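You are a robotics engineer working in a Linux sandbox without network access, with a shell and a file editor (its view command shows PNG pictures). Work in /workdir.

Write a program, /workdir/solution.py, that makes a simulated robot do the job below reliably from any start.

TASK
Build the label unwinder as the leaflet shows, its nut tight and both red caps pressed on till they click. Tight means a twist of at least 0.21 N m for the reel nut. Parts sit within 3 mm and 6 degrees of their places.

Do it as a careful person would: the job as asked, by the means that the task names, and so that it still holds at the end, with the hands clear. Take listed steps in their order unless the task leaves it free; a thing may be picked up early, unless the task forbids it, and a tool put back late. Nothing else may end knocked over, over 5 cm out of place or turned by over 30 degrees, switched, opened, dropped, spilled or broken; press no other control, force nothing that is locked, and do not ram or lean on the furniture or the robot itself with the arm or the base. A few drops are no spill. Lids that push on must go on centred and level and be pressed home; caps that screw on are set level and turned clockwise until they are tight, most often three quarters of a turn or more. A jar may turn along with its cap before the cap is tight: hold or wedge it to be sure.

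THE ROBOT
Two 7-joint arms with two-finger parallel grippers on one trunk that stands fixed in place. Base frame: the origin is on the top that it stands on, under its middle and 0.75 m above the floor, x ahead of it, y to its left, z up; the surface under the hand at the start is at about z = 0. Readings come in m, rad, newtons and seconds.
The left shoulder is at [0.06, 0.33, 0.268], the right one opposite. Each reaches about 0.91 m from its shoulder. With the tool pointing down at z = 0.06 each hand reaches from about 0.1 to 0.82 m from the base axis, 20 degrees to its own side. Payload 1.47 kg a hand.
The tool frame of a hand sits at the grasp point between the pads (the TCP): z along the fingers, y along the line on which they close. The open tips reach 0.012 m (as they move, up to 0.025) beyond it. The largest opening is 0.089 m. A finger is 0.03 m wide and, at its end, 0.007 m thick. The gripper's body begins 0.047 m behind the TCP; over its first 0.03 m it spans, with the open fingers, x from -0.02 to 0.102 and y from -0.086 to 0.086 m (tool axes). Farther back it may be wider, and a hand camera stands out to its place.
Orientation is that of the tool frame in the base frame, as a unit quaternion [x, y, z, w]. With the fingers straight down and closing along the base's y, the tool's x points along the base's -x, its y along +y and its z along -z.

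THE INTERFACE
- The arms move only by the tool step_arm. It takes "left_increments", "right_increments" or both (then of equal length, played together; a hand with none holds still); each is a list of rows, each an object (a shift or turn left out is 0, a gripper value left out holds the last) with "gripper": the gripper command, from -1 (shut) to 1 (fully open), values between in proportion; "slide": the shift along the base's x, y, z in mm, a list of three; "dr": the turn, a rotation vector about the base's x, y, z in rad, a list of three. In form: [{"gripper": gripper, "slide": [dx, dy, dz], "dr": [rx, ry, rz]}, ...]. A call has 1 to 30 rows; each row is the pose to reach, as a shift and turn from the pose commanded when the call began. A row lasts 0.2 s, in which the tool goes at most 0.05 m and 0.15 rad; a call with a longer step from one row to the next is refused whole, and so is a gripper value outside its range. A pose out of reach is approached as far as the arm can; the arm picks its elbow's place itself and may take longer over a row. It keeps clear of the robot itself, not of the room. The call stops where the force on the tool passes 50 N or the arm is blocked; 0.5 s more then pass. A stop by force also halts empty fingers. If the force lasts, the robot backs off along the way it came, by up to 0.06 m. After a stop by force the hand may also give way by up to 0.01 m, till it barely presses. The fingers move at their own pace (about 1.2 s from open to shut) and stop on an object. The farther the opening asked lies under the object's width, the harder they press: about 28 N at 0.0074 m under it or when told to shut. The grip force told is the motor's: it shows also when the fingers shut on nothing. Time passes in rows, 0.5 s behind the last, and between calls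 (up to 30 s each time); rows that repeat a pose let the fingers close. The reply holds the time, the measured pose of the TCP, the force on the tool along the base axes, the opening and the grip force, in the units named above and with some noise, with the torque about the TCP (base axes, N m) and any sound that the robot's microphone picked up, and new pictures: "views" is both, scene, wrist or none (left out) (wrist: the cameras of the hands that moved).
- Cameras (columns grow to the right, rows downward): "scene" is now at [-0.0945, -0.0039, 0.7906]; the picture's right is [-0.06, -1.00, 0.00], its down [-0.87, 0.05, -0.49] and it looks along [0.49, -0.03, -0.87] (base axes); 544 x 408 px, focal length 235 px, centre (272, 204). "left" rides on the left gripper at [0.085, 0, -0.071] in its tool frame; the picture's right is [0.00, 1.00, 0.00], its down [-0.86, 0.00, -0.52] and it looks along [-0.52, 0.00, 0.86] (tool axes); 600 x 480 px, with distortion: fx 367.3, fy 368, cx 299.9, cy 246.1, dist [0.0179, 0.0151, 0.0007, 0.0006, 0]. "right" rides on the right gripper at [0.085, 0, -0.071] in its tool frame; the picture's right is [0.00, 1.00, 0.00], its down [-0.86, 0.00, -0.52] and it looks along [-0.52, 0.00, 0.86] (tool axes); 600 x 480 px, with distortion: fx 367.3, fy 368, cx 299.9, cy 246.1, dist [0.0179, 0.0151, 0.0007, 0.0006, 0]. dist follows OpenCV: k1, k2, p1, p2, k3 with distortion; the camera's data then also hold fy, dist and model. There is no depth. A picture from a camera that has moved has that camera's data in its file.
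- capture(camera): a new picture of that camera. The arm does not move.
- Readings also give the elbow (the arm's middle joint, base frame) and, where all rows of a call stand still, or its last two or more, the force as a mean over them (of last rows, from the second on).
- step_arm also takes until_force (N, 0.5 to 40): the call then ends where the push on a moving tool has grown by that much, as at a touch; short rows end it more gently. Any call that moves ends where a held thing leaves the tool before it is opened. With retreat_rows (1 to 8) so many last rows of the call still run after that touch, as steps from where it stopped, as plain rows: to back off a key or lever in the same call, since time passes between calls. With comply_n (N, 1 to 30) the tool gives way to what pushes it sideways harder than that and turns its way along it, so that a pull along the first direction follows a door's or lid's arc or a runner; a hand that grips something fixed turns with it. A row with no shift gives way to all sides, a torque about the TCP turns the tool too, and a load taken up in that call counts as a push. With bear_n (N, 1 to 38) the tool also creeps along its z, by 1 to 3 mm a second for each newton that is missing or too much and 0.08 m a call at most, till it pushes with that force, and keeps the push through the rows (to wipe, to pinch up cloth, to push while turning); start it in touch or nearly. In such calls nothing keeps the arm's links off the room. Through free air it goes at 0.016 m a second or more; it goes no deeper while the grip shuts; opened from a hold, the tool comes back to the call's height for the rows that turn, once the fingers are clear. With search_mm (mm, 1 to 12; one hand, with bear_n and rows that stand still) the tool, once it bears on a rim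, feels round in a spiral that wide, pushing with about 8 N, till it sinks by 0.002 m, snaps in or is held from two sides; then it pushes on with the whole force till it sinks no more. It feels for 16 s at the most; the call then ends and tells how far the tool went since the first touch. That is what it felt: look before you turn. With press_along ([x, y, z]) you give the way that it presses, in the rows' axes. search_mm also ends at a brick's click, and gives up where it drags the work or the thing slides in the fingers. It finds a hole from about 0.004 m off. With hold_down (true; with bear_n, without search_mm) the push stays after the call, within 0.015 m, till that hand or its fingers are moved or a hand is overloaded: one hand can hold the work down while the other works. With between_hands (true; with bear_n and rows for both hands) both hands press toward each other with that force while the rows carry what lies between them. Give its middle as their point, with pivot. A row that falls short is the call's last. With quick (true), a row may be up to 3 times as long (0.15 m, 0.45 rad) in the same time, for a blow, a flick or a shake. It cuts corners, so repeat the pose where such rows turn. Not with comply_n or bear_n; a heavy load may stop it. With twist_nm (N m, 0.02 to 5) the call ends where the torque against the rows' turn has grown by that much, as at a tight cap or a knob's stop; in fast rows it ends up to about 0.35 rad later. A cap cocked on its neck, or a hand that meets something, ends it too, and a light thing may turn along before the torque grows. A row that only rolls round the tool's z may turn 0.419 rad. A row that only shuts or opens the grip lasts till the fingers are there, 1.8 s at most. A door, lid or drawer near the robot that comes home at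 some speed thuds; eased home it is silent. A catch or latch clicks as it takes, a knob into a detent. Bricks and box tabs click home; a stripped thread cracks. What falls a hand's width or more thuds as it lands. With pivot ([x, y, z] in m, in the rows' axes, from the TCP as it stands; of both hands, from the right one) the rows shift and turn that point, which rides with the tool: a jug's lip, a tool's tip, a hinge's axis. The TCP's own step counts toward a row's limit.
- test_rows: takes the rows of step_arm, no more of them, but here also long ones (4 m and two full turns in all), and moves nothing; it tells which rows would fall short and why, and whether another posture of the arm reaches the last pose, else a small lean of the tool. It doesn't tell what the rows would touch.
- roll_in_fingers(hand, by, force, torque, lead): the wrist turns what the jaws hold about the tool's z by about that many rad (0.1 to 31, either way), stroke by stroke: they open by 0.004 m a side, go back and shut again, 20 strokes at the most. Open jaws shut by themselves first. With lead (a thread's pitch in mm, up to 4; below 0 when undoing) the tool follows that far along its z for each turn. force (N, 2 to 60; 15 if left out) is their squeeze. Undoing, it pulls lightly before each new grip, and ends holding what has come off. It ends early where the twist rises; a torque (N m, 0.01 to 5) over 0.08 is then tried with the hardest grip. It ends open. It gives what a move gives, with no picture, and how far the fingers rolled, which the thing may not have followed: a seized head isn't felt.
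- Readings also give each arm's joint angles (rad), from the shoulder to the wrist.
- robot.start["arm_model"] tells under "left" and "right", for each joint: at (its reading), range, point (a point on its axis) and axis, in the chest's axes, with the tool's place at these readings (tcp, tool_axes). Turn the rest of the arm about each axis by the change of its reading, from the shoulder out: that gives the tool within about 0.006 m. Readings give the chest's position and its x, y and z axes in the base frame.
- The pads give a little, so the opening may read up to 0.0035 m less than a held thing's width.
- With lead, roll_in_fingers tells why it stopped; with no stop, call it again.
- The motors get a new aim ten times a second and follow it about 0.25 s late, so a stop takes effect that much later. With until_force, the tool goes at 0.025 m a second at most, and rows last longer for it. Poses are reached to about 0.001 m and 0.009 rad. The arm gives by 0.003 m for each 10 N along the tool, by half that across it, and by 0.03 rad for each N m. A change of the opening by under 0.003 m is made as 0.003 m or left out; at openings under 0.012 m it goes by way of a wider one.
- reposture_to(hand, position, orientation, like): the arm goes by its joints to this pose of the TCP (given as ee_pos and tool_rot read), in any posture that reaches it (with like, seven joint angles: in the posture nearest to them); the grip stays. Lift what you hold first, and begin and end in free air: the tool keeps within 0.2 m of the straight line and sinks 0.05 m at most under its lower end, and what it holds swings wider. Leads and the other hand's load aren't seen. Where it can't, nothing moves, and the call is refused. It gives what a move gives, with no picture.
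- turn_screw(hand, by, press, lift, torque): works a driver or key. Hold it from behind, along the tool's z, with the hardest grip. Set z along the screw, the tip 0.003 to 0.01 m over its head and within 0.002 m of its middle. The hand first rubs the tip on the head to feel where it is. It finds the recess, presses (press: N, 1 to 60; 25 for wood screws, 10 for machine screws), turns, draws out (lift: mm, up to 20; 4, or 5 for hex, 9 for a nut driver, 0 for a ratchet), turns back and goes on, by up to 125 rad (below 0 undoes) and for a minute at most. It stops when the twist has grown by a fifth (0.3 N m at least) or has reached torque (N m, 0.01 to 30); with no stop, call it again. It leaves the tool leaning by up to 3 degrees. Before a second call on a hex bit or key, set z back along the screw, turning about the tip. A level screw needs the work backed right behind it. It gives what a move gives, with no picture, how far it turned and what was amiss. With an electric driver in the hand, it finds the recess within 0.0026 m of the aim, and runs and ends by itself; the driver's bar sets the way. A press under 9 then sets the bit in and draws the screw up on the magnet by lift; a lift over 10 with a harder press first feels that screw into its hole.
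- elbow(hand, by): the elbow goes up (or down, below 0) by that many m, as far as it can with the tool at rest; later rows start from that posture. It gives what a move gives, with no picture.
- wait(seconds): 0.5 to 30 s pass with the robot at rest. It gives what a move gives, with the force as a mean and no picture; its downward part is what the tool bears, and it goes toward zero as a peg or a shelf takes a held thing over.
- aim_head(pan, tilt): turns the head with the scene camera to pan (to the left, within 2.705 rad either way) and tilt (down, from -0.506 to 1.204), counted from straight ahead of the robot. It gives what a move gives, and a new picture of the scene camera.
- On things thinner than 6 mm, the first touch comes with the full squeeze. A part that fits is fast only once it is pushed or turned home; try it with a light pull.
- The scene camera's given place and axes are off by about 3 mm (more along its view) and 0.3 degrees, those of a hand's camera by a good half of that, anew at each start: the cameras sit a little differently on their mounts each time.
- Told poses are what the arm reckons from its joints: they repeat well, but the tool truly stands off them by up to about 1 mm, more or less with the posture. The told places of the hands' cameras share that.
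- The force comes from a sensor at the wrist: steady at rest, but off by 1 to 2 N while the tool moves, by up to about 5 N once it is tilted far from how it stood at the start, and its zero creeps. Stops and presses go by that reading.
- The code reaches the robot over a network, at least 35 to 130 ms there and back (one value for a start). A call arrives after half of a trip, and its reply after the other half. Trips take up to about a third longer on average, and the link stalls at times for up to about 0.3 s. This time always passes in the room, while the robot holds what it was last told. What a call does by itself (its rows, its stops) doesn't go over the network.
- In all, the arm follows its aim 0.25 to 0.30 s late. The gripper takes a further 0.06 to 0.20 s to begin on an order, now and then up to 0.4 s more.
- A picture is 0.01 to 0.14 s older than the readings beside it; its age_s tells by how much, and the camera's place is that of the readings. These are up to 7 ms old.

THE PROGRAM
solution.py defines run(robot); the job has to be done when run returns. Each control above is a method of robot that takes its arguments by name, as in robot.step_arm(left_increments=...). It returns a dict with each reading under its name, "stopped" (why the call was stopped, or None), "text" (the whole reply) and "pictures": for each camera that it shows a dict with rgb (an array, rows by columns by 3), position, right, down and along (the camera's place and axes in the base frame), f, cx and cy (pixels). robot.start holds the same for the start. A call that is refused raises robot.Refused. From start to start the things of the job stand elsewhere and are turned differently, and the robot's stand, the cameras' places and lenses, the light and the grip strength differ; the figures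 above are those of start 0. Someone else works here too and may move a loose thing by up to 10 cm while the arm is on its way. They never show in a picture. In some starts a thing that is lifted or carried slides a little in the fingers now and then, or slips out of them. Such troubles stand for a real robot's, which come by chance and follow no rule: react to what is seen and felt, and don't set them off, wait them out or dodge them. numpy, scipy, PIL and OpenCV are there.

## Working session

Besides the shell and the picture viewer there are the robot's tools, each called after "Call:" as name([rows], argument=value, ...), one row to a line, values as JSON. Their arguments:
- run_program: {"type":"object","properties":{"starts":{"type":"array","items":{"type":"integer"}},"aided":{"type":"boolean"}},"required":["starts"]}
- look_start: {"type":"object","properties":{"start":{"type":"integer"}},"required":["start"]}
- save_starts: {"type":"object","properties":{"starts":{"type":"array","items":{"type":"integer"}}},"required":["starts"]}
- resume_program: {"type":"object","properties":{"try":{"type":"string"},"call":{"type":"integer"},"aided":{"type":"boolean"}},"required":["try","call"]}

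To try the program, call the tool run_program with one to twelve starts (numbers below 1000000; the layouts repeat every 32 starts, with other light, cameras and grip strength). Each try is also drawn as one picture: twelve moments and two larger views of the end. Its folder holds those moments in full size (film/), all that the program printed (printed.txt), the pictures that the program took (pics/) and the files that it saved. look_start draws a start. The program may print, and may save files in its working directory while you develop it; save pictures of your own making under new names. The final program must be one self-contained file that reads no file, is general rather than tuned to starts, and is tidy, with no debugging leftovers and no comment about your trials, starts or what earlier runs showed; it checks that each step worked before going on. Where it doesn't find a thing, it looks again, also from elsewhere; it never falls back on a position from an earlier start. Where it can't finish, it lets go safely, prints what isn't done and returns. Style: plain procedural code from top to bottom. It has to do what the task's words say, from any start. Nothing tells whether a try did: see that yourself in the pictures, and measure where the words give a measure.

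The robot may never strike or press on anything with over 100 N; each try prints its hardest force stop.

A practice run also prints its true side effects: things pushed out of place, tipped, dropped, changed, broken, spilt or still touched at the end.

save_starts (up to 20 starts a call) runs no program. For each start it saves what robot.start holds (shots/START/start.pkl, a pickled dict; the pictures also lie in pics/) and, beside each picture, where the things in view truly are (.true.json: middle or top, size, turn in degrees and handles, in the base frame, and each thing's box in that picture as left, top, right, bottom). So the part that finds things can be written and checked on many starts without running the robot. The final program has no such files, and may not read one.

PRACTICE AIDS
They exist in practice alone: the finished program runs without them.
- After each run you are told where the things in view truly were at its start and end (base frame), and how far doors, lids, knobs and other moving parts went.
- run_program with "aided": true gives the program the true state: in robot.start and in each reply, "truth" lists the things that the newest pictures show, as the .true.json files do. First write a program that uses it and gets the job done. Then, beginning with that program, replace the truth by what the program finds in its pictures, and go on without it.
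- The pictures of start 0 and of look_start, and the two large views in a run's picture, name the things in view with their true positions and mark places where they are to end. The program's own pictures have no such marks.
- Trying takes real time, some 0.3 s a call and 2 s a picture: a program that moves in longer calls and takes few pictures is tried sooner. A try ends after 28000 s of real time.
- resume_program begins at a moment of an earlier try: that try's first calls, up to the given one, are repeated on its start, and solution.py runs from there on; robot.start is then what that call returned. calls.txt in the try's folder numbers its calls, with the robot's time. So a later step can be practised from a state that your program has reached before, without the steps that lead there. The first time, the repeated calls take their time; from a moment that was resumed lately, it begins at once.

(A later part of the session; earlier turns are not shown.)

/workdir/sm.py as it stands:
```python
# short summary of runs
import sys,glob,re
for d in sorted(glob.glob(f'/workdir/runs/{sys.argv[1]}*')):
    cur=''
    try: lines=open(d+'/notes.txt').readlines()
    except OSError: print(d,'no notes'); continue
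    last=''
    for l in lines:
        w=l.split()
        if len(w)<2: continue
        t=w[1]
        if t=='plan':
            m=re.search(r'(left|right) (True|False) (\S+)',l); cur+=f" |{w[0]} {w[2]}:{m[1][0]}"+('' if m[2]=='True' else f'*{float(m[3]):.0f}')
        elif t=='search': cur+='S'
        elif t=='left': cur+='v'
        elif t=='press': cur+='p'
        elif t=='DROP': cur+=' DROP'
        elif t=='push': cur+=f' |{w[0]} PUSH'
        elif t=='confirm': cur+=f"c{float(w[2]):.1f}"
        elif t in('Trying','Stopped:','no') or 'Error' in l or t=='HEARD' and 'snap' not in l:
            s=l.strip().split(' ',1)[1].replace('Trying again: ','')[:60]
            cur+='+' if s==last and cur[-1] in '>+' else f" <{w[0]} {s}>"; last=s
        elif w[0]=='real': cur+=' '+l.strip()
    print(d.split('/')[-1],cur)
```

```bash
cd /workdir && ls && wc -l src/*.py && python3 sm.py 027
```

```text
__pycache__
a.png
b.png
ba.py
base0.py
build.sh
cache.py
collect.py
colstat.py
dev.py
dims.py
dv.py
e1.py
e2.py
e3.py
e3x.py
e4.py
e5.py
e6.py
ed.py
exp.sh
exp1.py
exp2.py
expbase.py
inject.py
kin.py
lay.py
lay0.png
lay1.png
mont.py
o1.txt
o2.txt
pics
q1.py
q2.py
q3.py
q4.py
q5.py
q6.py
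r1.py
r2.py
r3.py
r4.py
r5.py
r6.py
r7.py
rect.py
resume.py
runs
shots
sm.py
solution.py
src
src_v018
src_v020
src_v026
start0
t1.py
t2.py
t3.py
t4.py
t5.py
t5.py.new
t6.py
t7.py
t8.py
t9.py
tab.py
th1.py
trk.py
u1.py
u2.py
u3.py
u4.py
v1.py
v2.py
v3.py
v4.py
v5.py
v6.py
v7.py
v8.py
v9.py
w1.py
w2.py
  121 src/a_basic.py
  117 src/b_shapes.py
  140 src/c_kin.py
  144 src/d_move.py
  277 src/e_see.py
  195 src/f_find.py
  183 src/g_look.py
  260 src/h_plan.py
  340 src/i_work.py
 1777 total
027_start146  |22 bush:rvvSvc0.9 |42 disc:rvc0.8 |61 roll:rvvc0.8 |83 disc:r <93 HEARD thud> DROP <96 the disc has left the fingers.> |100 disc:rvvSvc0.7 |129 nut:r*75 |149 nut:r DROP <162 the nut has left the fingers.> |180 nut:l*-135 |210 nut:l*75 |231 nut:lvc0.8 |262 roller:lvvvc0.9c0.8 |292 roller:l*-160 |311 roller:lvc0.9c0.9 |335 cap:l*-20 |355 cap:lvvppc0.9 |381 cap:r*0 |405 cap:l DROP <421 the cap has left the fingers.> |425 cap:lvppc0.9 |449 plate:r*0 |472 plate:r*0 |490 plate:r*0 |508 plate:r*0 |526 plate:r*0 |544 plate:r*0 |562 plate:r*0 |580 plate:r*0 |598 plate:r*0 |616 plate:r*0 |634 plate:r*0 |652 plate:r*0 |670 plate:r*0 |688 plate:r*0 |706 plate:r*0 <720 Stopped: FAILURE the plate could not be fitted> real 3739s cpu 472s
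027_start147  |17 bush:rvvSvc0.9 |37 disc:rvc0.8 |63 roll:r DROP <76 the roll has left the fingers.> |80 roll:rvvSvc0.8 |103 disc:rvc0.7 |125 nut:r*-65 |146 nut:r DROP <159 the nut has left the fingers.> |163 nut:rvc0.8c0.8 |195 roller:rvc0.9 |214 roller:rvc0.8 |233 cap:rvvpc0.9 |258 cap:r DROP <271 the cap has left the fingers.> |279 cap:r*-35 |299 cap:rvvppc0.9 |326 plate:r <336 HEARD thud> DROP <339 the plate has left the fingers.> |365 plate:r*55 |385 plate:rvvSvc0.8 real 2004s cpu 97s
027_start150  |17 bush:r <25 the fingers did not get round the bush.> |37 bush:rvvSvc0.9 |57 disc:rvvvc0.7 |80 roll:r <90 HEARD thud> DROP <93 the roll has left the fingers.> |97 roll:rvc0.9 |116 disc:rvc0.7 |134 nut:r DROP <147 the nut has left the fingers.> |151 nut:rvvc0.8 |181 roller:r DROP <194 the roller has left the fingers.> |202 roller:r*-135 |224 roller:rvvc0.9 |245 roller:r*55 |266 roller:r DROP <279 the roller has left the fingers.> |283 roller:rvc0.8 |304 cap:r <314 HEARD thud> DROP <317 the cap has left the fingers.> |325 cap:rvvSvppc0.9 |353 cap:r*150 |374 cap:r*-45 <385 reposture_to was refused (it found no way there; nothing mov> |394 cap:rvppc0.9 |420 plate:r DROP <433 the plate has left the fingers.> |441 plate:r*55 |477 plate:r*65 |498 plate:rvc0.8 real 2342s cpu 140s
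027_start151  |17 bush:rvc0.9 |36 disc:rvc0.8 |60 roll:r <70 HEARD thud> DROP <73 the roll has left the fingers.> |81 roll:lvc0.9 |108 disc:r DROP <123 the disc has left the fingers.> |127 disc:rvc0.8 |149 nut:r <159 HEARD thud> DROP <162 the nut has left the fingers.> |166 nut:rvvc0.8 |195 roller:rvvc0.9 |216 roller:r*55 |237 roller:r DROP <250 the roller has left the fingers.> |254 roller:rvc0.9 |273 cap:rvvppc1.0 |300 cap:rvvpc1.0 |325 plate:r DROP <338 the plate has left the fingers.> |346 plate:r*45 |366 plate:r*-45 <375 reposture_to was refused (it found no way there; nothing mov> |386 plate:r*-45 |408 plate:rvvSvc0.8 real 1934s cpu 112s
027_start152  |17 bush:rvc0.9 |37 disc:rvc0.9 |61 roll:rvc0.8 |80 disc:r DROP <93 the disc has left the fingers.> |97 disc:rvc0.7 |119 nut:r*75 |143 nut:rvvc0.8 |168 roller:r DROP <181 the roller has left the fingers.> |189 roller:rvc0.9 |208 roller:r*-45 |229 roller:rvc0.9 |249 cap:rvvppc0.9 |275 cap:r <278 the cap is not where it was.> |294 cap:r*-20 |316 cap:r DROP <329 the cap has left the fingers.> |333 cap:rvpc0.9 |357 plate:r DROP <370 the plate has left the fingers.> |393 plate:r*-45 |414 plate:r*-55 |433 plate:rvvSvc0.5c0.7 real 2152s cpu 155s
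027_start153  |24 bush:r*150 |42 bush:rvvvSvc0.9 |64 disc:rvc0.8 |83 roll:r <86 the roll is not where it was.> |94 roll:r DROP <107 the roll has left the fingers.> |111 roll:rvc0.8 |130 disc:rvc0.7 |148 nut:rvvc0.8 |179 roller:rvc0.9 |198 roller:r*65 |221 roller:r DROP <234 the roller has left the fingers.> |242 roller:r*55 |264 roller:rvc0.9c0.9 |292 cap:r DROP <306 the cap has left the fingers.> |317 cap:r*75 |339 cap:rvvSvppc0.9 |367 cap:r*-90 |387 cap:r*45 |407 cap:rvpc0.9 |430 plate:r DROP <443 the plate has left the fingers.> |451 plate:r*45 <462 HEARD thud> <462 the right arm did not get through: stopped (right hand): the> |470 plate:r*55 <480 reposture_to was refused (it found no way there; nothing mov> |494 plate:r*65 |516 plate:rvvc0.7 real 2294s cpu 145s
027_start155  |24 bush:r*-20 |45 bush:r DROP <58 the bush has left the fingers.> |62 bush:rvvc0.9 |84 disc:rvc0.8 |103 roll:r*-20 |121 roll:r DROP <134 the roll has left the fingers.> |138 roll:rvc0.9 |158 disc:l DROP <173 the disc has left the fingers.> |177 disc:lvc0.7 |195 nut:l <205 HEARD thud> DROP <208 the nut has left the fingers.> |216 nut:l*-135 |239 nut:lvvc0.8 |274 roller:l*135 |296 roller:r DROP <311 the roller has left the fingers.> |315 roller:rvc0.8 |334 roller:r*55 |355 roller:r <365 HEARD thud> DROP <368 the roller has left the fingers.> |372 roller:rvc0.9 |391 cap:r DROP <404 the cap has left the fingers.> |408 cap:rvvpc0.9 |434 cap:r DROP <447 the cap has left the fingers.> |451 cap:rvvppc1.0 |477 plate:r DROP <490 the plate has left the fingers.> |498 plate:r*55 |518 plate:rvvSvc0.9 real 2331s cpu 152s
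027_start158  |23 bush:r DROP <38 the bush has left the fingers.> |46 bush:r*-35 <62 the bush has left the fingers.> |66 bush:r <75 the bush has left the fingers.> |83 bush:r*-35 <95 the right arm did not get through: stopped (right hand): the> |103 bush:rvvvSvc0.9 |125 disc:r DROP <138 the disc has left the fingers.> |142 disc:rvc0.8 |161 roll:rvc0.8 |180 disc:rvc0.8 |198 nut:lvvc0.8 |230 roller:lvc0.9c0.8 |254 roller:l*65 |276 roller:lvvc0.8 |296 cap:l DROP <309 the cap has left the fingers.> |313 cap:lvvpc0.9 |338 cap:l <346 the fingers did not get round the cap.> |354 cap:lvvppc0.9 |380 plate:l DROP <393 the plate has left the fingers.> |409 plate:l <417 the fingers did not get round the plate.> |429 plate:l*65 |451 plate:lvvSvc0.9 real 2265s cpu 163s
027_start172  |28 bush:rvc0.9 |47 disc:rvc0.8 |70 roll:rvc0.8 |89 disc:rvc0.8 |107 nut:lvc0.8 |137 roller:l*65 |159 roller:lvvc0.9 |180 roller:l*-45 |199 roller:lvvvc0.9 |226 cap:l DROP <239 the cap has left the fingers.> |247 cap:l*-90 |268 cap:r*-45 |290 cap:rvvppc0.9 |316 cap:l*160 |343 cap:l*-90 |364 cap:l*-35 |385 cap:lvvpc0.9 |410 plate:l DROP <423 the plate has left the fingers.> |431 plate:l*65 |451 plate:lvc0.7 real 2312s cpu 156s
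027_start181  |25 bush:l*-20 |59 bush:lvc0.9 |78 disc:lvc0.8 |97 roll:l DROP <110 the roll has left the fingers.> |114 roll:lvc0.9 |133 disc:l*-35 |152 disc:lvvSvc0.7 |177 nut:lvvc0.8 |202 roller:lvc0.8 |221 roller:rvc0.9 |241 cap:rvvpc0.9 |266 cap:rvvppc0.9 |293 plate:r DROP <306 the plate has left the fingers.> |323 plate:r*55 <333 reposture_to was refused (it found no way there; nothing mov> |345 plate:rvc0.8c0.7 real 2000s cpu 129s
```

```bash
cd /workdir && cat src/a_basic.py src/b_shapes.py src/c_kin.py
```

```text
"""Builds the label unwinder: bush, disc, roll, disc, nut, two rollers, two caps and the peel plate."""
import functools
import itertools

import cv2
import numpy as np
from scipy.spatial.transform import Rotation

HANDS = ("left", "right")
UP = np.array([0.0, 0.0, 1.0])

# What is known at the moment: the robot, its last readings and the things found so far.
state = {}


class Trouble(Exception):
    """Something did not work, and may be tried again."""


class Failure(Exception):
    """The job cannot be finished."""


# ---------------------------------------------------------------- geometry

def unit(v):
    v = np.asarray(v, float)
    return v / np.maximum(np.linalg.norm(v, axis=-1, keepdims=True), 1e-12)


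def length(v):
    return np.linalg.norm(v, axis=-1)


def turn(vector):
    return Rotation.from_rotvec(vector).as_matrix()


def turn_between(start, end):
    return Rotation.from_matrix(end @ np.swapaxes(start, -1, -2)).as_rotvec()


def wrap(angle):
    return (angle + np.pi) % (2 * np.pi) - np.pi


def heading(angle):
    return np.stack([np.cos(angle), np.sin(angle), np.zeros_like(angle)], -1)


def bearing(v):
    return np.arctan2(v[..., 1], v[..., 0])


def apply(matrices, vectors):
    return np.einsum("...ij,...j->...i", matrices, vectors)


def hand_frame(yaw, lean=0.0):
    """The tool pointing down with its camera towards yaw; a positive lean raises the camera's side."""
    side = heading(yaw)
    x = np.cos(lean) * side + np.sin(lean) * UP
    z = np.sin(lean) * side - np.cos(lean) * UP
    return np.column_stack([x, np.cross(z, x), z])


def frame_along(axis):
    """A frame whose z is the axis and whose y is level (or a frame for each row of axes)."""
    z = unit(axis)
    y = heading(bearing(z) + np.pi / 2)
    return np.stack([np.cross(y, z), y, z], -1)


def box(low, high):
    low, high = np.array(low, float), np.array(high, float)
    return dict(centre=(low + high) / 2, frame=np.eye(3), half=(high - low) / 2, round=False)


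def drum(radius, low, high, x=0.0, y=0.0):
    return dict(box([x - radius, y - radius, low], [x + radius, y + radius, high]), round=True)


def rod(start, end, radius):
    start, end = np.array(start, float), np.array(end, float)
    half = np.array([radius, radius, length(end - start) / 2])
    return dict(centre=(start + end) / 2, frame=frame_along(end - start), half=half, round=True)


def placed(solids, place, frame):
    return [dict(s, centre=place + frame @ s["centre"], frame=frame @ s["frame"]) for s in solids]


def distance_to(points, solids):
    """The distance of each point from the nearest solid, negative inside."""
    nearest = np.full(points.shape[:-1], 1.0)
    for solid in solids:
        local = np.abs((points - solid["centre"]) @ solid["frame"])
        if solid["round"]:
            local = np.stack([np.hypot(local[..., 0], local[..., 1]), local[..., 2]], -1) - solid["half"][1:]
        else:
            local = local - solid["half"]
        nearest = np.minimum(nearest, length(np.maximum(local, 0)) + np.minimum(local.max(-1), 0))
    return nearest


def hidden(eye, points, solids, shrink=0.0003):
    """Whether a solid stands between the eye and each point."""
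    blocked = np.zeros(np.broadcast_shapes(np.shape(eye), points.shape)[:-1], bool)
    for solid in solids:
        half = solid["half"] - shrink
        start = (eye - solid["centre"]) @ solid["frame"]
        ray = (points - eye) @ solid["frame"] + 1e-12
        first, second = (-half - start) / ray, (half - start) / ray
        enter, leave = np.minimum(first, second).max(-1), np.maximum(first, second).min(-1)
        if solid["round"]:
            a = np.sum(ray[..., :2] ** 2, -1)
            b = np.sum(ray[..., :2] * start[..., :2], -1)
            root = np.sqrt(np.maximum(b * b - a * (np.sum(start[..., :2] ** 2, -1) - half[0] ** 2), 0))
            enter, leave = np.maximum(enter, (-b - root) / a), np.minimum(leave, (-b + root) / a)
        blocked |= (enter < leave) & (enter < 1) & (leave > 0)
    return blocked


# ---------------------------------------------------------------- the things of the job (m, in their own axes)

BOARD_TOP = 0.008
BASE_TOP = 0.016
SPINDLE = np.array([-0.050, 0.0, 0.108])
PINS = np.array([[0.060, -0.022, 0.082], [0.035, 0.032, 0.082]])
SLOT = np.array([0.100, 0.029, 0.034])
PLATE_IN_RACK = np.array([0.060, 0.040, 0.038])
LEAFLET_SLOPE = np.arctan2(0.265, 0.185)

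BOARDS = ("reel board", "guide board")

SHAPES = {
    "bush": [drum(0.016, -0.006, 0.006)],
    "disc": [drum(0.048, -0.0105, -0.0075), drum(0.012, -0.0075, 0.0105)],
    "roll": [drum(0.028, -0.021, 0.021)],
    "nut": [drum(0.0095, -0.008, -0.003), drum(0.0138, -0.003, 0.008)],
    "roller": [drum(0.010, -0.0275, 0.0275)],
    "cap": [drum(0.008, -0.008, 0.006)],
    "plate": [box([-0.0017, -0.0217, -0.030], [0.0017, 0.0217, 0.0297])],
    "base": [box([-0.115, -0.065, 0.0075], [0.115, 0.065, 0.0145]),
             drum(0.0039, BASE_TOP, 0.1073, *SPINDLE[:2]), drum(0.0031, 0.1073, SPINDLE[2], *SPINDLE[:2]),
             drum(0.0029, BASE_TOP, 0.081, *PINS[0, :2]), drum(0.0029, BASE_TOP, 0.081, *PINS[1, :2]),
             box(SLOT - [0.0077, 0.0268, SLOT[2] - BASE_TOP], SLOT + [0.0077, 0.0268, 0])],
    "reel board": [box([-0.120, -0.095, 0], [0.120, 0.095, BOARD_TOP])],
    "guide board": [box([-0.090, -0.075, 0], [0.090, 0.075, BOARD_TOP]),
                    drum(0.0024, BOARD_TOP, 0.024, -0.055, 0.040), drum(0.0024, BOARD_TOP, 0.024, 0.0, 0.040),
                    box([0.0514, 0.0123, BOARD_TOP], [0.0568, 0.0677, 0.0218]),
                    box([0.0632, 0.0123, BOARD_TOP], [0.0686, 0.0677, 0.0218])],
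    "leaflet": placed([box([-0.21, 0, -0.16], [0.21, 0.32, 0])], 0.0055 * UP, turn([LEAFLET_SLOPE, 0, 0])),
}

# Edges that lie within a face: bores, the roll's core and the slots.
OPENINGS = {
    "bush": [drum(0.0044, z, z) for z in (-0.006, 0.006)],
    "disc": [drum(0.0044, z, z) for z in (-0.0105, 0.0105)],
    "roll": [drum(0.0126, z, z) for z in (-0.021, 0.021)],
    "nut": [drum(0.0041, z, z) for z in (-0.008, 0.008)],
    "roller": [drum(0.0034, z, z) for z in (-0.0275, 0.0275)],
    "cap": [drum(0.003, -0.008, -0.008)],
    "base": [box(SLOT - [0.00265, 0.0226, 0], SLOT + [0.00265, 0.0226, 0])],
}

TABLE = box([-2, -2, -1], [2, 2, 0])
SLAB = box([-0.115, -0.065, 0], [0.115, 0.065, BASE_TOP])
SHOULDERS = {"left": np.array([0.06, 0.33, 0.268]), "right": np.array([0.06, -0.33, 0.268])}
HEAD = box([-0.17, -0.07, 0.70], [-0.05, 0.07, 0.85])
TRUNK = [drum(0.053, 0, 0.08), box([-0.11, -0.026, 0.075], [0.072, 0.026, 0.11]),
         rod([0, 0, 0.11], [-0.107, 0, 0.70], 0.022),
         drum(0.065, 0, 0.30, *SHOULDERS["left"][:2]), drum(0.065, 0, 0.30, *SHOULDERS["right"][:2])]
# The robot lets no hand come as close as this to the feet of its arms.
KEEP_OUT = [drum(0.084, 0, 0.15, *shoulder[:2]) for shoulder in SHOULDERS.values()]


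def thing(kind, place, frame, **more):
    return dict(kind=kind, place=np.array(place, float), frame=frame, **more)


def body(item):
    return placed(SHAPES[item["kind"]], item["place"], item["frame"])


def point_of(item, local):
    return item["place"] + item["frame"] @ local


def known(kind):
    return [item for item in state["things"] if item["kind"] == kind]


def others(skip):
    return [item for item in state["things"] if not any(item is other for other in skip)]


def bodies(skip=()):
    return [solid for item in others(skip) for solid in body(item)]


def within(solids, middle, radius):
    return [solid for solid in solids if distance_to(middle, [solid]) < radius]


def covers(skip, middle, radius):
    """The solids round a place that may stand in front of something: all but the flat boards."""
    standing = [solid for item in others(skip) for solid in body(item)[item["kind"] in BOARDS:]]
    return within(standing + TRUNK, middle, radius)


def floors(skip=()):
    """The flat things that parts rest on: the table, the boards, the base's slab and level discs."""
    flat = [item for item in others(skip) if item["kind"] in BOARDS + ("disc",) and item["frame"][2, 2] > 0.999]
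    slabs = [placed([SLAB], base["place"], base["frame"])[0] for base in known("base")]
    return [TABLE] + slabs + [body(item)[0] for item in flat]


def top_of(solid):
    return solid["centre"][2] + solid["half"][2]


def ground(points, skip=()):
    """The height of the uppermost flat thing at each point's place."""
    return np.max([top_of(solid) * (distance_to(points * [1, 1, 0] + solid["centre"] * UP, [solid]) < 0)
                   for solid in floors(skip)], 0)


def walls():
    """The room closes in behind the leaflet and to the right of the work."""
    for leaflet in known("leaflet"):
        def local(point):
            return (point - leaflet["place"]) @ leaflet["frame"]
        back = max(0.17, local(SHOULDERS["left"])[1] + 0.125)
        right = max([local(SHOULDERS["right"])[0] + 0.24] + [local(t["place"])[0] + 0.13 for t in state["things"]])
        return placed([box([-2, back, 0], [2, 2, 2]), box([right, -2, 0], [2, 2, 2])],
                      leaflet["place"], leaflet["frame"])
    return []


# ---------------------------------------------------------------- the arms as a model

PARKED = np.array([0.6, -0.18, 0.0, 0.7, 0.0, np.pi - 0.52])


def chain(hand, joints):
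    """For rows of joint angles: the TCP, the tool's axes, and each joint's point and axis."""
    model = state["arm_model"][hand]
    joints = np.atleast_2d(joints)
    rot = np.tile(np.eye(3), (len(joints), 1, 1))
    shift = np.tile(state["chest"], (len(joints), 1))
    points, axes = [], []
    for point, axis, change in zip(np.array(model["point"]), unit(model["axis"]), (joints - model["at"]).T):
        points.append(rot @ point + shift)
        axes.append(rot @ axis)
        rot = rot @ turn(change[:, None] * axis)
        shift = points[-1] - rot @ point
    tool_axes = Rotation.from_matrix(np.array(model["tool_axes"]).T).as_matrix()
    return rot @ model["tcp"] + shift, rot @ tool_axes, np.stack(points, 1), np.stack(axes, 1)


def converge(hand, joints, places, frames, rounds, free=np.ones(7)):
    """Least-change joint steps towards the poses, as the arm itself takes them. Also gives the miss."""
    joints = np.array(np.atleast_2d(joints), float)
    for _ in range(rounds):
        tcp, rot, points, axes = chain(hand, joints)
        miss = np.concatenate([places - tcp, turn_between(rot, frames)], 1)
        jacobian = np.concatenate([np.cross(axes, tcp[:, None] - points), axes], 2) * free[:, None]
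        normal = np.swapaxes(jacobian, 1, 2) @ jacobian + 1e-5 * np.eye(6)
        step = (jacobian @ np.linalg.solve(normal, miss[..., None]))[..., 0]
        joints += step / np.maximum(1, np.abs(step).max(1, keepdims=True) / 0.4)
    return joints, length(miss)


def elbow_up(hand, places, frames):
    """Joint angles with the elbow on top for each pose; nan where there are none."""
    places = np.atleast_2d(places)
    frames = np.reshape(frames, (-1, 3, 3))
    _, _, points, axes = chain(hand, np.zeros(7))
    joints = np.tile([0.0, 0.0, 0.0, 2.0, 0.0, np.pi - 2.0, 0.0], (len(places), 1))
    joints[:, 0] = bearing(places - 0.25 * frames[:, :, 2] - points[0, 0]) * axes[0, 0, 2]
    _, rot, _, axes = chain(hand, joints)
    joints[:, 6] = np.sum(turn_between(rot, frames) * axes[:, 6], 1)
    joints, miss = converge(hand, joints, places, frames, 14, np.array([1, 1, 0, 1, 1, 1, 1.0]))
    joints[:, 6] = wrap(joints[:, 6])
    joints[miss > 1e-3] = np.nan
    return joints


def comfortable(joints, wrist_room=0.0):
    """Postures well inside the joints' ranges, where the elbow has no cause to swing out."""
    low = np.array([-2.8, -1.25, -2.8, 0.65, -2.6, 0.15, -2.85 + wrist_room])
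    high = np.array([2.8, 1.7, 2.8, 3.07, 2.6, 2.9, 2.85 - wrist_room])
    return np.all((joints > low) & (joints < high), -1)


def tip_reach(opening):
    """How far the fingertips stand out beyond the TCP; they move on an arc."""
    return np.sqrt(0.055 ** 2 - (opening / 2 - 0.010) ** 2) - 0.030


def hand_balls(opening):
    """The hand as balls in the tool's axes: rows of x, y, z and radius."""
    tip, half = tip_reach(opening), opening / 2
    finger = [[x, half + 0.0035, tip - z, 0.0035] for x in np.linspace(-0.0115, 0.0115, 5) for z in (0.0035, 0.0085)]
    finger += [[x, half + y, tip - 0.001, 0.001] for x in (-0.014, 0.014) for y in (0.001, 0.006)]
    finger += [[x, half + 0.007, tip - z, 0.007] for x in (-0.008, 0, 0.008) for z in (0.016, 0.024, 0.032, 0.040)]
    knuckle = np.array([0, half + 0.012, tip - 0.053, 0.015])
    link = np.array([0, 0.045 + 0.73 * half, -0.037 - 0.65 * half, 0.011])
    palm = [[x, y, -0.055, 0.008] for x in (-0.013, 0.013) for y in (0.012, 0.036)]
    plug = [[-0.047, 0.009, z, 0.0105] for z in (-0.087, -0.108)]
    side = np.array(finger + [knuckle, (knuckle + link) / 2, link] + palm + plug
                    + [[0, 0.033, -0.069, 0.022], [0, 0.016, -0.10, 0.04]])
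    middle = [[0, 0, -0.069, 0.022], [0.05, 0, -0.10, 0.02], [0.087, 0, -0.078, 0.025],
              [0, 0, -0.14, 0.05], [0, 0, -0.19, 0.05], [0, 0, -0.247, 0.055]]
    return np.vstack([side, side * [1, -1, 1, 1], middle])


@functools.cache
def skin(kind):
    """Points on the outside of a part, in its own axes."""
    points = []
    for solid in SHAPES[kind]:
        if solid["round"]:
            ring = heading(np.linspace(0, 2 * np.pi, 8 + int(solid["half"][0] / 0.002), endpoint=False))
        else:
            ring = np.array([[x, y, 0] for x in (-1, 1) for y in np.linspace(-1, 1, 5)])
        for level in np.linspace(-1, 1, 2 + int(solid["half"][2] / 0.006)):
            points.append(solid["centre"] + (ring + level * UP) * solid["half"])
    return np.vstack(points)


def load_balls(load):
    """A held part, whose place and frame are given in the tool's axes, as balls without size."""
    points = load["place"] + skin(load["kind"]) @ load["frame"].T
    return np.column_stack([points, np.zeros(len(points))])


def carried_balls(hand):
    balls = hand_balls(state["reading"][hand + "_opening"])
    load = state["load"][hand]
    return np.vstack([balls, load_balls(load)]) if load else balls


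def balls_gap(places, frames, balls, solids):
    centres = places[..., None, :] + balls[:, :3] @ np.swapaxes(frames, -1, -2)
    return (distance_to(centres, solids) - balls[:, 3]).min(-1)


def other_arm(hand, joints):
    """The arm on the other side as solids, when it stands at these joint angles."""
    tcp, rot, points, axes = (value[0] for value in chain(HANDS[hand == "left"], joints))
    return [rod(points[1] - 0.115 * axes[1], points[1] + 0.115 * axes[1], 0.065), rod(points[1], points[3], 0.09),
            rod(points[3], points[5], 0.09), rod(tcp - 0.28 * rot[:, 2], tcp, 0.09)]


def obstacles(hand, skip=()):
    """All that this hand must keep off: the table, the things, the walls, the trunk and the parked other arm."""
    return [TABLE] + bodies(skip) + walls() + TRUNK + KEEP_OUT + [HEAD] + other_arm(hand, np.append(PARKED, 0))


def arm_gap(hand, joints, balls, solids):
    """The least distance of arm, hand and load from the solids, for each row of joint angles."""
    tcp, rot, points, _ = chain(hand, joints)
    elbow, wrist = points[:, 3], points[:, 5]
    links = np.stack([elbow + share * (wrist - elbow) for share in (0, 0.25, 0.5, 0.75, 1)], 1)
    gap = (distance_to(links, solids) - [0.10, 0.10, 0.085, 0.07, 0.065]).min(-1)
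    return np.minimum(gap, balls_gap(tcp, rot, balls, solids))


def postures(hand, places, frames, balls, solids, wrist_room=0.0):
    """The elbow-up posture for each pose and its gap from the solids; the gap is -1 where there is none."""
    joints = elbow_up(hand, places, frames)
    gaps = np.full(len(joints), -1.0)
    fine = comfortable(joints, wrist_room)
    if fine.any():
        gaps[fine] = arm_gap(hand, joints[fine], balls, solids)
    return joints, gaps
```

```bash
cd /workdir && cat src/d_move.py src/h_plan.py
```

```text
# ---------------------------------------------------------------- moving

FULL_OPENING = 0.0887
# The arms travel over this layer, in which something may stand that they do not know of.
CLUTTER = box([-2, -2, -1], [2, 2, 0.05])


def command(name, **arguments):
    try:
        reply = getattr(state["robot"], name)(**arguments)
    except state["robot"].Refused as refusal:
        raise Trouble(f"{name} was refused ({refusal})") from refusal
    if "left_ee_pos" in reply:
        state["reading"] = reply
    state["clicked"] |= any(sound in str(reply.get("heard")) for sound in ("snap", "click"))
    return reply


def joints_of(hand):
    return np.array(state["reading"][hand + "_joint angles"])


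def pose_of(hand):
    reading = state["reading"]
    return np.array(reading[hand + "_ee_pos"]), Rotation.from_quat(reading[hand + "_tool_rot"]).as_matrix()


def opening_of(hand):
    return state["reading"][hand + "_opening"]


def play(hand, rows, **options):
    return command("step_arm", **{hand + "_increments": rows}, **options)


def shift(hand, offset, spin=(0, 0, 0), step=0.03, rest=0, **options):
    """Moves the tool by an offset and a turn, in rows of at most `step`, with some rows at rest behind them."""
    count = int(np.clip(np.ceil(max(length(offset) / step, length(spin) / 0.12)), 1, 30 - rest))
    shares = np.minimum(np.arange(1, count + rest + 1) / count, 1)
    rows = [dict(slide=(1000 * share * np.array(offset)).tolist(), dr=(share * np.array(spin)).tolist())
            for share in shares]
    return play(hand, rows, **options)


def glide(hand, place, frame, **options):
    """Moves the tool straight to a pose."""
    now, facing = pose_of(hand)
    return shift(hand, place - now, turn_between(facing, frame), **options)


def set_opening(hand, opening):
    return play(hand, [dict(gripper=float(np.clip(2 * opening / FULL_OPENING - 1, -1, 1)))])


def raised(hand, joints, height):
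    tcp, rot, _, _ = chain(hand, joints)
    return converge(hand, joints, tcp + max(0, height - tcp[0, 2]) * UP, rot, 8)[0][0]


def keeps_off(hand, path, solids, margin=0.02):
    """Whether a path of postures stays clear of the solids or, near its ends, at least draws away from them."""
    tcp, gaps = chain(hand, path)[0], arm_gap(hand, path, carried_balls(hand), solids)
    leeway = np.minimum(gaps[0] + 10 * margin * length(tcp - tcp[0]), gaps[-1] + 10 * margin * length(tcp - tcp[-1]))
    return np.all(gaps > np.minimum(leeway - 0.003, margin))


def detours(start, goal):
    """Pairs of postures, alike but for the first joint, that may lie on the way between two; shortest way first."""
    pans = [(pan, pan) for pan in (start[0], goal[0], 0.2, 0.6, 0.9)] + [(start[0], goal[0])]
    pans += [(0.7, goal[0]), (start[0], 0.7)]
    pairs = np.array([[[pan, lift, 0, bend, 0, np.pi - lift - bend, (start[6] + goal[6]) / 2] for pan in pair]
                      for pair in pans for lift in (-0.2, -0.45, -0.7) for bend in (2.8, 2.45, 2.1, 1.4, 0.7)])
    pairs = pairs[comfortable(pairs).all(1)]
    return sorted(pairs, key=lambda pair: length(np.diff([start, *pair, goal], axis=0)).sum())


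def route(hand, goal):
    """Postures to pass through on the way to the goal, so that nothing is touched; None if there is no way."""
    start = joints_of(hand)
    solids = obstacles(hand) + other_arm(hand, joints_of(HANDS[hand == "left"]))
    top = chain(hand, np.array([start, goal]))[0][:, 2].max()

    def first_clear(ways, margin):
        for stops in ways:
            legs = zip(stops, stops[1:])
            path = np.vstack([np.linspace(a, b, 4 + int(np.abs(b - a).max() / 0.04)) for a, b in legs])
            if all(map(comfortable, stops[1:-1])) and keeps_off(hand, path, [CLUTTER], margin):
                if keeps_off(hand, path, solids, margin):
                    return stops[1:]
        return None

    lifts = [(raised(hand, start, height), raised(hand, goal, height))
             for height in (top + 0.001, top + 0.05, 0.2, 0.27, 0.35)]
    plain = [[]] + [stops for up, down in lifts for stops in ([up], [down], [up, down])]
    for margin in (0.02, 0.008):
        way = first_clear([[start, *stops, goal] for stops in plain], margin)
        if way:
            return way
        for near, far in detours(start, goal):
            if arm_gap(hand, np.linspace(near, far, 30), carried_balls(hand), solids + [CLUTTER]).min() > margin:
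                out = first_clear([[start, near]] + [[start, up, near] for up, _ in lifts[2:4]], margin)
                back = out and first_clear([[far, goal]] + [[far, down, goal] for _, down in lifts[2:4]], margin)
                if back:
                    return out + [far] + back
    return None


def swing(hand, goal):
    """Goes by the joints straight to a posture, in two halves if the tool's path bulges."""
    start = joints_of(hand)
    tcp, rot, _, _ = chain(hand, np.linspace(start, goal, 9))
    if np.abs(goal - start).max() < 0.01:
        return
    if length(tcp - np.linspace(tcp[0], tcp[-1], 9)).max() > 0.15 or tcp[:, 2].min() < tcp[[0, -1], 2].min() - 0.035:
        swing(hand, (start + goal) / 2)
    reply = command("reposture_to", hand=hand, position=tcp[-1].tolist(),
                    orientation=Rotation.from_matrix(rot[-1]).as_quat().tolist(), like=goal.tolist())
    if reply["stopped"] or length(pose_of(hand)[0] - tcp[-1]) > 0.01:
        raise Trouble(f"the {hand} arm did not get through: {reply['stopped']}")


def travel(hand, goal):
    """Takes the arm to a posture. One that it cannot get to is shunned from then on."""
    state["shunned"][hand].append(goal)
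    way = route(hand, goal)
    if way is None:
        raise Trouble(f"no clear way for the {hand} arm")
    for stop in way:
        swing(hand, stop)
    state["shunned"][hand].pop()


def effort(hand, joints):
    """What it costs to go to each of these postures."""
    shunned = sum(np.abs(joints - goal)[:, :6].max(1) < 0.2 for goal in state["shunned"][hand])
    return 0.06 * np.abs(joints - joints_of(hand)).max(1) + 2 * shunned


def park(hand):
    """Folds the arm upright, out of the other arm's way and out of the head's view."""
    if np.abs(joints_of(hand)[:6] - PARKED).max() > 0.15:
        travel(hand, np.append(PARKED, np.clip(joints_of(hand)[6], -2.7, 2.7)))


# ---------------------------------------------------------------- planning grips and places

# Where the jaws take a part: its width there, the two ends of that stretch along its axis,
# and how far down the axis the fingertips go in a grip from the top.
GRIPS = dict(bush=(0.032, -0.006, 0.006, -0.0035), disc=(0.024, -0.0075, 0.0105, -0.001),
             roll=(0.056, -0.021, 0.021, -0.002), nut=(0.0275, -0.003, 0.008, -0.003),
             roller=(0.020, -0.0275, 0.0275, 0.005), cap=(0.016, -0.008, 0.006, -0.004),
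             plate=(0.004, -0.030, 0.030, 0.006))
# The tilt from which a part that is let go falls back onto its foot.
STEADY = dict(bush=0.5, disc=0.3, roll=0.35, nut=0.4, roller=0.1, cap=0.4, plate=0.03)
ASIDES = (0, -0.004, 0.004, -0.008, 0.008, -0.011, 0.011)
PADS = np.array([0.0, 0.0, 0.018])
PALM = 0.047
HOVER = 0.06
OVER_ALL = 0.12
RELEASE = 0.012


def cost_of(option):
    return option["cost"]


def in_hand(kind, across, slant, aside, depth, height):
    """A part in the tool's axes, between pads that close along its x, y or z axis (`across` is 0, 1 or 2).

    Its length leans towards the camera by `slant`; its middle line, `height` from the part's middle,
    passes `aside` of the pads' middle and `depth` behind the fingertips."""
    width = 2 * np.abs(skin(kind)[:, across]).max() if across else GRIPS[kind][0]
    frame = turn([0, np.pi - slant, 0])
    place = [aside, 0, tip_reach(width) - depth] - height * frame[:, 2]
    quarter = turn(np.pi / 2 * np.array([across == 2, 0, across == 0]))
    return thing(kind, place, frame @ quarter, width=width, across=across, slant=slant, dig=0.0)


@functools.cache
def other_holds(kind):
    """Ways to hold a round part by its two ends, or the plate by two opposite edges; each with its cost.

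    A plate that lies flat offers its edges only to a corner of each pad, which has to dig down to the table."""
    if kind != "plate":
        return [[dict(in_hand(kind, 2, 0.0, aside, depth, 0.0), cost=1 + 30 * abs(aside) - 100 * depth)
                 for aside in ASIDES for depth in (0.0, 0.003, 0.006)]]
    found = [[], []]
    for across, side, degrees, bite in itertools.product((1, 2), (1, -1), (45, 55, 65, 75, 90), (0.0008, 0.004, 0.01)):
        slant = np.radians(degrees)
        aside = side * (0.015 * (degrees < 90) - bite * np.cos(slant))
        load = in_hand(kind, across, side * slant, aside, bite * np.sin(slant), 0.008)
        found[across - 1].append(dict(load, cost=2 - slant - 100 * bite, dig=max(0.0, 0.0028 - bite)))
    return found


@functools.cache
def holds(kind, straight):
    """Firm ways to hold a part, in line with the tool or else at a slant, each with its cost."""
    width, low, high, tips = GRIPS[kind]
    if straight:
        slants, depths, heights = (0, 0.3)[:1 + (kind == "plate")], (0, -0.002, -0.004), [tips]
    else:
        slants, depths = np.radians([20, 35, 45, 55, 65, 75, 90, 110, 135, 150, 160, 180]), (-0.001, 0.001, 0.003, 0.005, 0.007, 0.011, 0.02)
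        heights = (low + high) / 2 + np.array([0, 0.014] if high > 0.025 else [0])
    found, balls = [], hand_balls(width + 0.004)
    for slant, aside, depth, height in itertools.product(np.union1d(slants, np.negative(slants)), ASIDES, depths, heights):
        load = in_hand(kind, 0, slant, aside, depth, height)
        line = load["place"] + np.linspace(low, high, 25)[:, None] * load["frame"][:, 2]
        bites = np.minimum(0.0145 - np.abs(line[:, 0]), tip_reach(width) - line[:, 2])
        on_pad = (high - low) * np.mean(bites > 0.001)
        if on_pad > 0.0045 and bites.max() > 0.0029 and np.min(distance_to(balls[:, :3], body(load)) - balls[:, 3]) > 0:
            cost = 20 * abs(aside) + 80 * max(0, 0.012 - on_pad) + 150 * max(0, 0.007 - bites.max())
            found.append(dict(load, cost=cost + 2 * straight * abs(slant)))
    return sorted(found, key=cost_of)


def grips(item, loads, skew=0.0):
    """The ways to take a part, as one of these loads, that the hand has room for; each with its cost.

    With a skew, the hand stands turned by that much about the upright, and the closing pads swing the part round."""
    if not loads:
        return []
    kind, width = item["kind"], loads[0]["width"]
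    spins = turn(np.outer(np.arange(0, 24, 12 if kind == "plate" else 1) * np.pi / 12, UP))
    if kind in LIKE_ENDS:
        spins = np.concatenate([spins, turn([np.pi, 0, 0]) @ spins])
    frames = item["frame"] @ spins[:, None] @ np.array([load["frame"].T for load in loads])
    usable = (frames[..., 2, 2] < -np.cos(1.15)) & (np.abs(frames[..., 2, 1]) < 0.45) & (frames[..., 2, 0] > -0.8)
    loads, frames = [loads[i] for i in np.nonzero(usable)[1]], frames[usable]
    if not loads:
        return []
    pads = item["place"] + apply(frames, [PADS - load["place"] for load in loads])
    frames = turn(skew * UP) @ frames
    places = pads - frames @ PADS
    beds, standing = within(floors([item]), item["place"], 0.15), covers([item], item["place"], 0.25) + KEEP_OUT
    costs = np.array([load["cost"] for load in loads]) + 2 * np.abs(frames[:, 2, 1]) + 0.3 * (1 + frames[:, 2, 2])
    for place, frame in state["failed grips"]:
        costs += 2.5 * (length(places - place) < 0.008) * (length(turn_between(frames, frame)) < 0.5)
    shut = balls_gap(places, frames, hand_balls(width), beds)
    found, some = [], np.flatnonzero(shut > 0.0008)
    for spare in (0.016, 0.009, 0.005):
        opening = width / np.cos(skew) + 0.03 * abs(np.tan(skew)) + spare
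        balls = hand_balls(opening)
        low = np.minimum(shut[some], balls_gap(places[some], frames[some], balls, beds))
        gap = np.min([balls_gap(places[some] + offset, frames[some], balls, standing)
                      for offset in (0, -0.02 * frames[some, :, 2], -0.04 * frames[some, :, 2], 0.03 * UP)], 0)
        extra = (2 * ramp(gap, 0.008, 0) ** 2 + 0.4 * ramp(gap, 0.02, 0) + ramp(low, 0.003, 0)
                 + ramp(spare, 0.016, 0) ** 2 + 5 * abs(skew))
        found += [dict(place=places[i], frame=frames[i], load=loads[i], opening=opening, cost=costs[i] + more)
                  for i, more, fine in zip(some, extra, (low > 0.0008) & (gap > 0.0005)) if fine]
    return found


def reachable(hand, options, skip, offsets):
    """Those poses that the arm can take, also when shifted by the offsets; the first offset gives their joints."""
    if not options:
        return []
    places, frames = (np.array([option[key] for option in options]) for key in ("place", "frame"))
    wrist, solids = hand_balls(0.03)[-3:], obstacles(hand, skip)
    joints, gaps = zip(*(postures(hand, places + frames @ own + world, frames, wrist, solids) for own, world in offsets))
    gaps = np.min(gaps, 0)
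    extra = ramp(gaps, 0.04, 0) + effort(hand, joints[0]) + 0.4 * (hand != state["active"])
    return sorted((dict(options[i], hand=hand, joints=joints[0][i], cost=options[i]["cost"] + extra[i])
                   for i in np.flatnonzero(gaps > 0.008)), key=cost_of)


def cheapest_of_each(options, sort_of):
    """Of each sort of option the cheapest one, cheapest first."""
    return sorted({sort_of(option): option for option in sorted(options, key=cost_of)[::-1]}.values(), key=cost_of)


def reachable_grips(item, options):
    """For each hand and each sort of hold, the best of these grips that the arm can take."""
    options = cheapest_of_each(options, lambda grip: tuple(grip["frame"].round(2).flat))
    offsets = [(-HOVER * UP, 0), (0 * UP, 0), (0 * UP, HOVER * UP)]
    options = [grip for hand in HANDS for grip in reachable(hand, options, [item], offsets)]
    return cheapest_of_each(options, lambda grip: (grip["hand"], grip["load"]["across"], grip["load"]["slant"]))


def upright(load, yaw):
    """The tool's frame that holds its load upright, turned to yaw."""
    return turn(np.multiply.outer(yaw, UP)) @ load["frame"].T


def release_height(load, seat):
    """How high a part's middle is when it is let go: on its seat, unless the spindle would meet the palm first."""
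    over_spindle = np.array_equal(seat[:2], SPINDLE[:2])
    return max(seat[2], over_spindle * (SPINDLE[2] + 0.003 - PALM - load["place"][2]))


def entry_of(seat):
    """The top of the spindle, pin or slot that belongs to a seat."""
    return min([SPINDLE, SLOT, *PINS], key=lambda top: length((top - seat)[:2]))


def fittings(hand, load, seat):
    """The ways in which this hand can put its load on the seat, with the joints for a look beforehand."""
    kind, base = load["kind"], known("base")[0]
    yaws = bearing(base["frame"][:, 0]) + np.arange(0, 24, 12 if kind == "plate" else 1) * np.pi / 12
    frames = upright(load, yaws)
    height = release_height(load, seat)
    places = point_of(base, seat * [1, 1, 0] + height * UP) - frames @ load["place"]
    swings = np.linspace(-1, 1, 5) if kind == "nut" else [0]
    gaps = np.min([balls_gap(places, turn(swing * UP) @ frames, hand_balls(load["width"] + RELEASE), bodies())
                   for swing in swings], 0)
    towards = frames[:, :, 0] @ (base["place"] - point_of(base, seat))
    costs = ramp(gaps, 0.01, 0) - 8 * np.minimum(towards, 0) + 0.4 * (frames[:, :, 0] @ base["frame"][:, 0]) ** 4
    options = [dict(place=place, frame=frame, yaw=yaw, cost=cost)
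               for place, frame, yaw, cost, gap in zip(places, frames, yaws, costs, gaps) if gap > 0.0015]
    bottom, entry = height - depth_below(kind, np.eye(3)), entry_of(seat)[2]
    back = np.array([0.012 - SHAPES[kind][0]["half"][:2].max() * (1.3 if kind == "disc" else 1), 0, 0])
    look = max(entry + 0.04, OVER_ALL) - bottom
    return reachable(hand, options, [], [(back, look * UP), (0 * UP, (entry - bottom) * UP), (0 * UP, 0)])


def free_spots(kind, skip):
    """Level places on the table and the boards with nothing near, each with its distance from things."""
    base, scene = known("base")[0], state["pictures"][0]
    spots = np.array([[x, y, 0] for x in np.arange(0.1, 0.7, 0.025) for y in np.arange(-0.55, 0.45, 0.025)])
    radius = length(skin(kind)[:, :2]).max()
    slabs = [dict(solid, half=solid["half"] + UP) for name in BOARDS for solid in body(known(name)[0])[:1]]
    edge = distance_to(spots, slabs)
    bare = sample(cv2.blur(likeness(scene, "table") * scene["clear"], (9, 9)), project(scene, spots)[0])
    close = distance_to(spots, slabs + body(base)) < 0.15
    spots[edge < 0, 2] = BOARD_TOP
    room = distance_to(spots + 0.012 * UP, covers(skip, base["place"], 1) + walls())
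    fine = (np.abs(edge) > radius + 0.012) & ((edge < 0) | (bare > 0.6)) & close & (room > radius + 0.03)
    return spots[fine], np.minimum(room, np.where(edge > 0, edge + 0.03, 1))[fine]


def landing_cost(kind, up):
    """How far from standing on its foot a part ends that is let go with this direction, in its own axes, upward."""
    tilt = np.arccos(np.clip(abs(up[2]) if kind in LIKE_ENDS else up[2], -1, 1))
    if tilt < STEADY[kind]:
        return (tilt / STEADY[kind]) ** 2
    if kind == "plate":
        return 4 if abs(up[1]) > np.cos(STEADY[kind]) else 10 - 2 * abs(up[0]) if abs(up[0]) > 0.9 else np.inf
    if abs(tilt - np.pi / 2) < 0.35 and kind != "disc":
        return 6 + 6 * abs(tilt - np.pi / 2)
    return 15 if tilt > np.pi - 0.2 else np.inf


def stances(load):
    """Leans of the hand at which it can leave its load on a flat top; cheapest first."""
    kind, found = load["kind"], []
    balls = np.vstack([hand_balls(load["width"]), hand_balls(load["width"] + RELEASE)])
    squared = wrap(2 * np.arctan2(load["frame"][0], -load["frame"][2])) / 2
    for lean in np.append(np.radians(np.arange(-50, 70, 5)), np.clip(squared, -1.2, 1.45)):
        frame = hand_frame(0.0, lean)
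        cost = landing_cost(kind, frame[2] @ load["frame"])
        if cost < np.inf:
            height = depth_below(kind, frame @ load["frame"]) - frame[2] @ load["place"]
            drop = max(0, 0.0015 - np.min(height + balls[:, :3] @ frame[2] - balls[:, 3]))
            if drop < 0.025 * STEADY[kind]:
                found.append(dict(lean=lean, height=height + drop, drop=drop, cost=cost + 400 * drop + 0.6 * lean ** 2))
    return sorted(found, key=cost_of)


def resting_places(hand, load, seat, skip=()):
    """Where this hand can set its load down, best so that a hand that serves the seat can take it from above."""
    spots, room = free_spots(load["kind"], skip)
    served = np.zeros(len(spots), bool)
    for taker in HANDS:
        if any(fittings(taker, straight, seat) for straight in holds(load["kind"], True)[:1]):
            for yaw in (0.0, np.pi):
                frames = np.tile(hand_frame(yaw), (len(spots), 1, 1))
                served |= np.all([postures(taker, spots + height * UP, frames, hand_balls(0.05)[-6:],
                                           obstacles(taker, skip))[1] > 0.015 for height in (0.03, 0.13)], 0)
    costs = 8 * np.maximum(0, 0.09 - room) + length(spots - [0.35, 0, 0]) + 4 * ~served
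    order = np.argsort(costs)[:80]
    balls, found = hand_balls(load["width"] + RELEASE), []
    for stance in cheapest_of_each(stances(load), lambda way: round(way["lean"] / 0.25)):
        if not found or stance["cost"] + costs.min() + 0.5 < found[0]["cost"]:
            frames = np.repeat([hand_frame(yaw, stance["lean"]) for yaw in np.arange(12) * np.pi / 6], len(order), 0)
            places = np.tile(spots[order], (12, 1)) - (frames @ load["place"]) * [1, 1, 0] + stance["height"] * UP
            gaps = balls_gap(places, frames, balls, covers(skip, known("base")[0]["place"], 1))
            gaps[balls_gap(places, frames, balls, floors(skip)) < 0.001] = 0
            options = [dict(stance, place=place, frame=frame, cost=stance["cost"] + cost + ramp(gap, 0.03, 0))
                       for place, frame, cost, gap in zip(places, frames, np.tile(costs[order], 12), gaps) if gap > 0.008]
            found += reachable(hand, options, skip, [(0 * UP, 0.05 * UP), (0 * UP, 0), (-HOVER * UP, 0)])
            found.sort(key=cost_of)
    return found


def plan_grip(item, seat):
    """The best way to take a part: straight, by a hand that can fit it, or else so as to set it down afresh."""
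    kind = item["kind"]
    for grip in reachable_grips(item, grips(item, holds(kind, True))):
        if grip["cost"] < 3.2 and fittings(grip["hand"], grip["load"], seat):
            return dict(grip, direct=True)
    options, best = [], None
    for loads in [holds(kind, True), holds(kind, False)] + other_holds(kind):
        loads = [dict(load, cost=load["cost"] + way["cost"]) for load in loads for way in stances(load)[:1]]
        swings = kind == "roller" and abs(item["frame"][2, 2]) < 0.1 and not any(load["across"] for load in loads)
        for skew in (0, -0.35, 0.35, -0.6, 0.6) if swings else (0,):
            options += grips(item, loads, skew)
    for grip in reachable_grips(item, options)[:12]:
        if best is None or grip["cost"] + 4.5 < best["cost"]:
            for rest in resting_places(grip["hand"], grip["load"], seat, [item])[:1]:
                cost = 3 + grip["cost"] + rest["cost"] - stances(grip["load"])[0]["cost"]
                best = dict(grip, direct=False, cost=cost) if best is None or cost < best["cost"] else best
    return best
```

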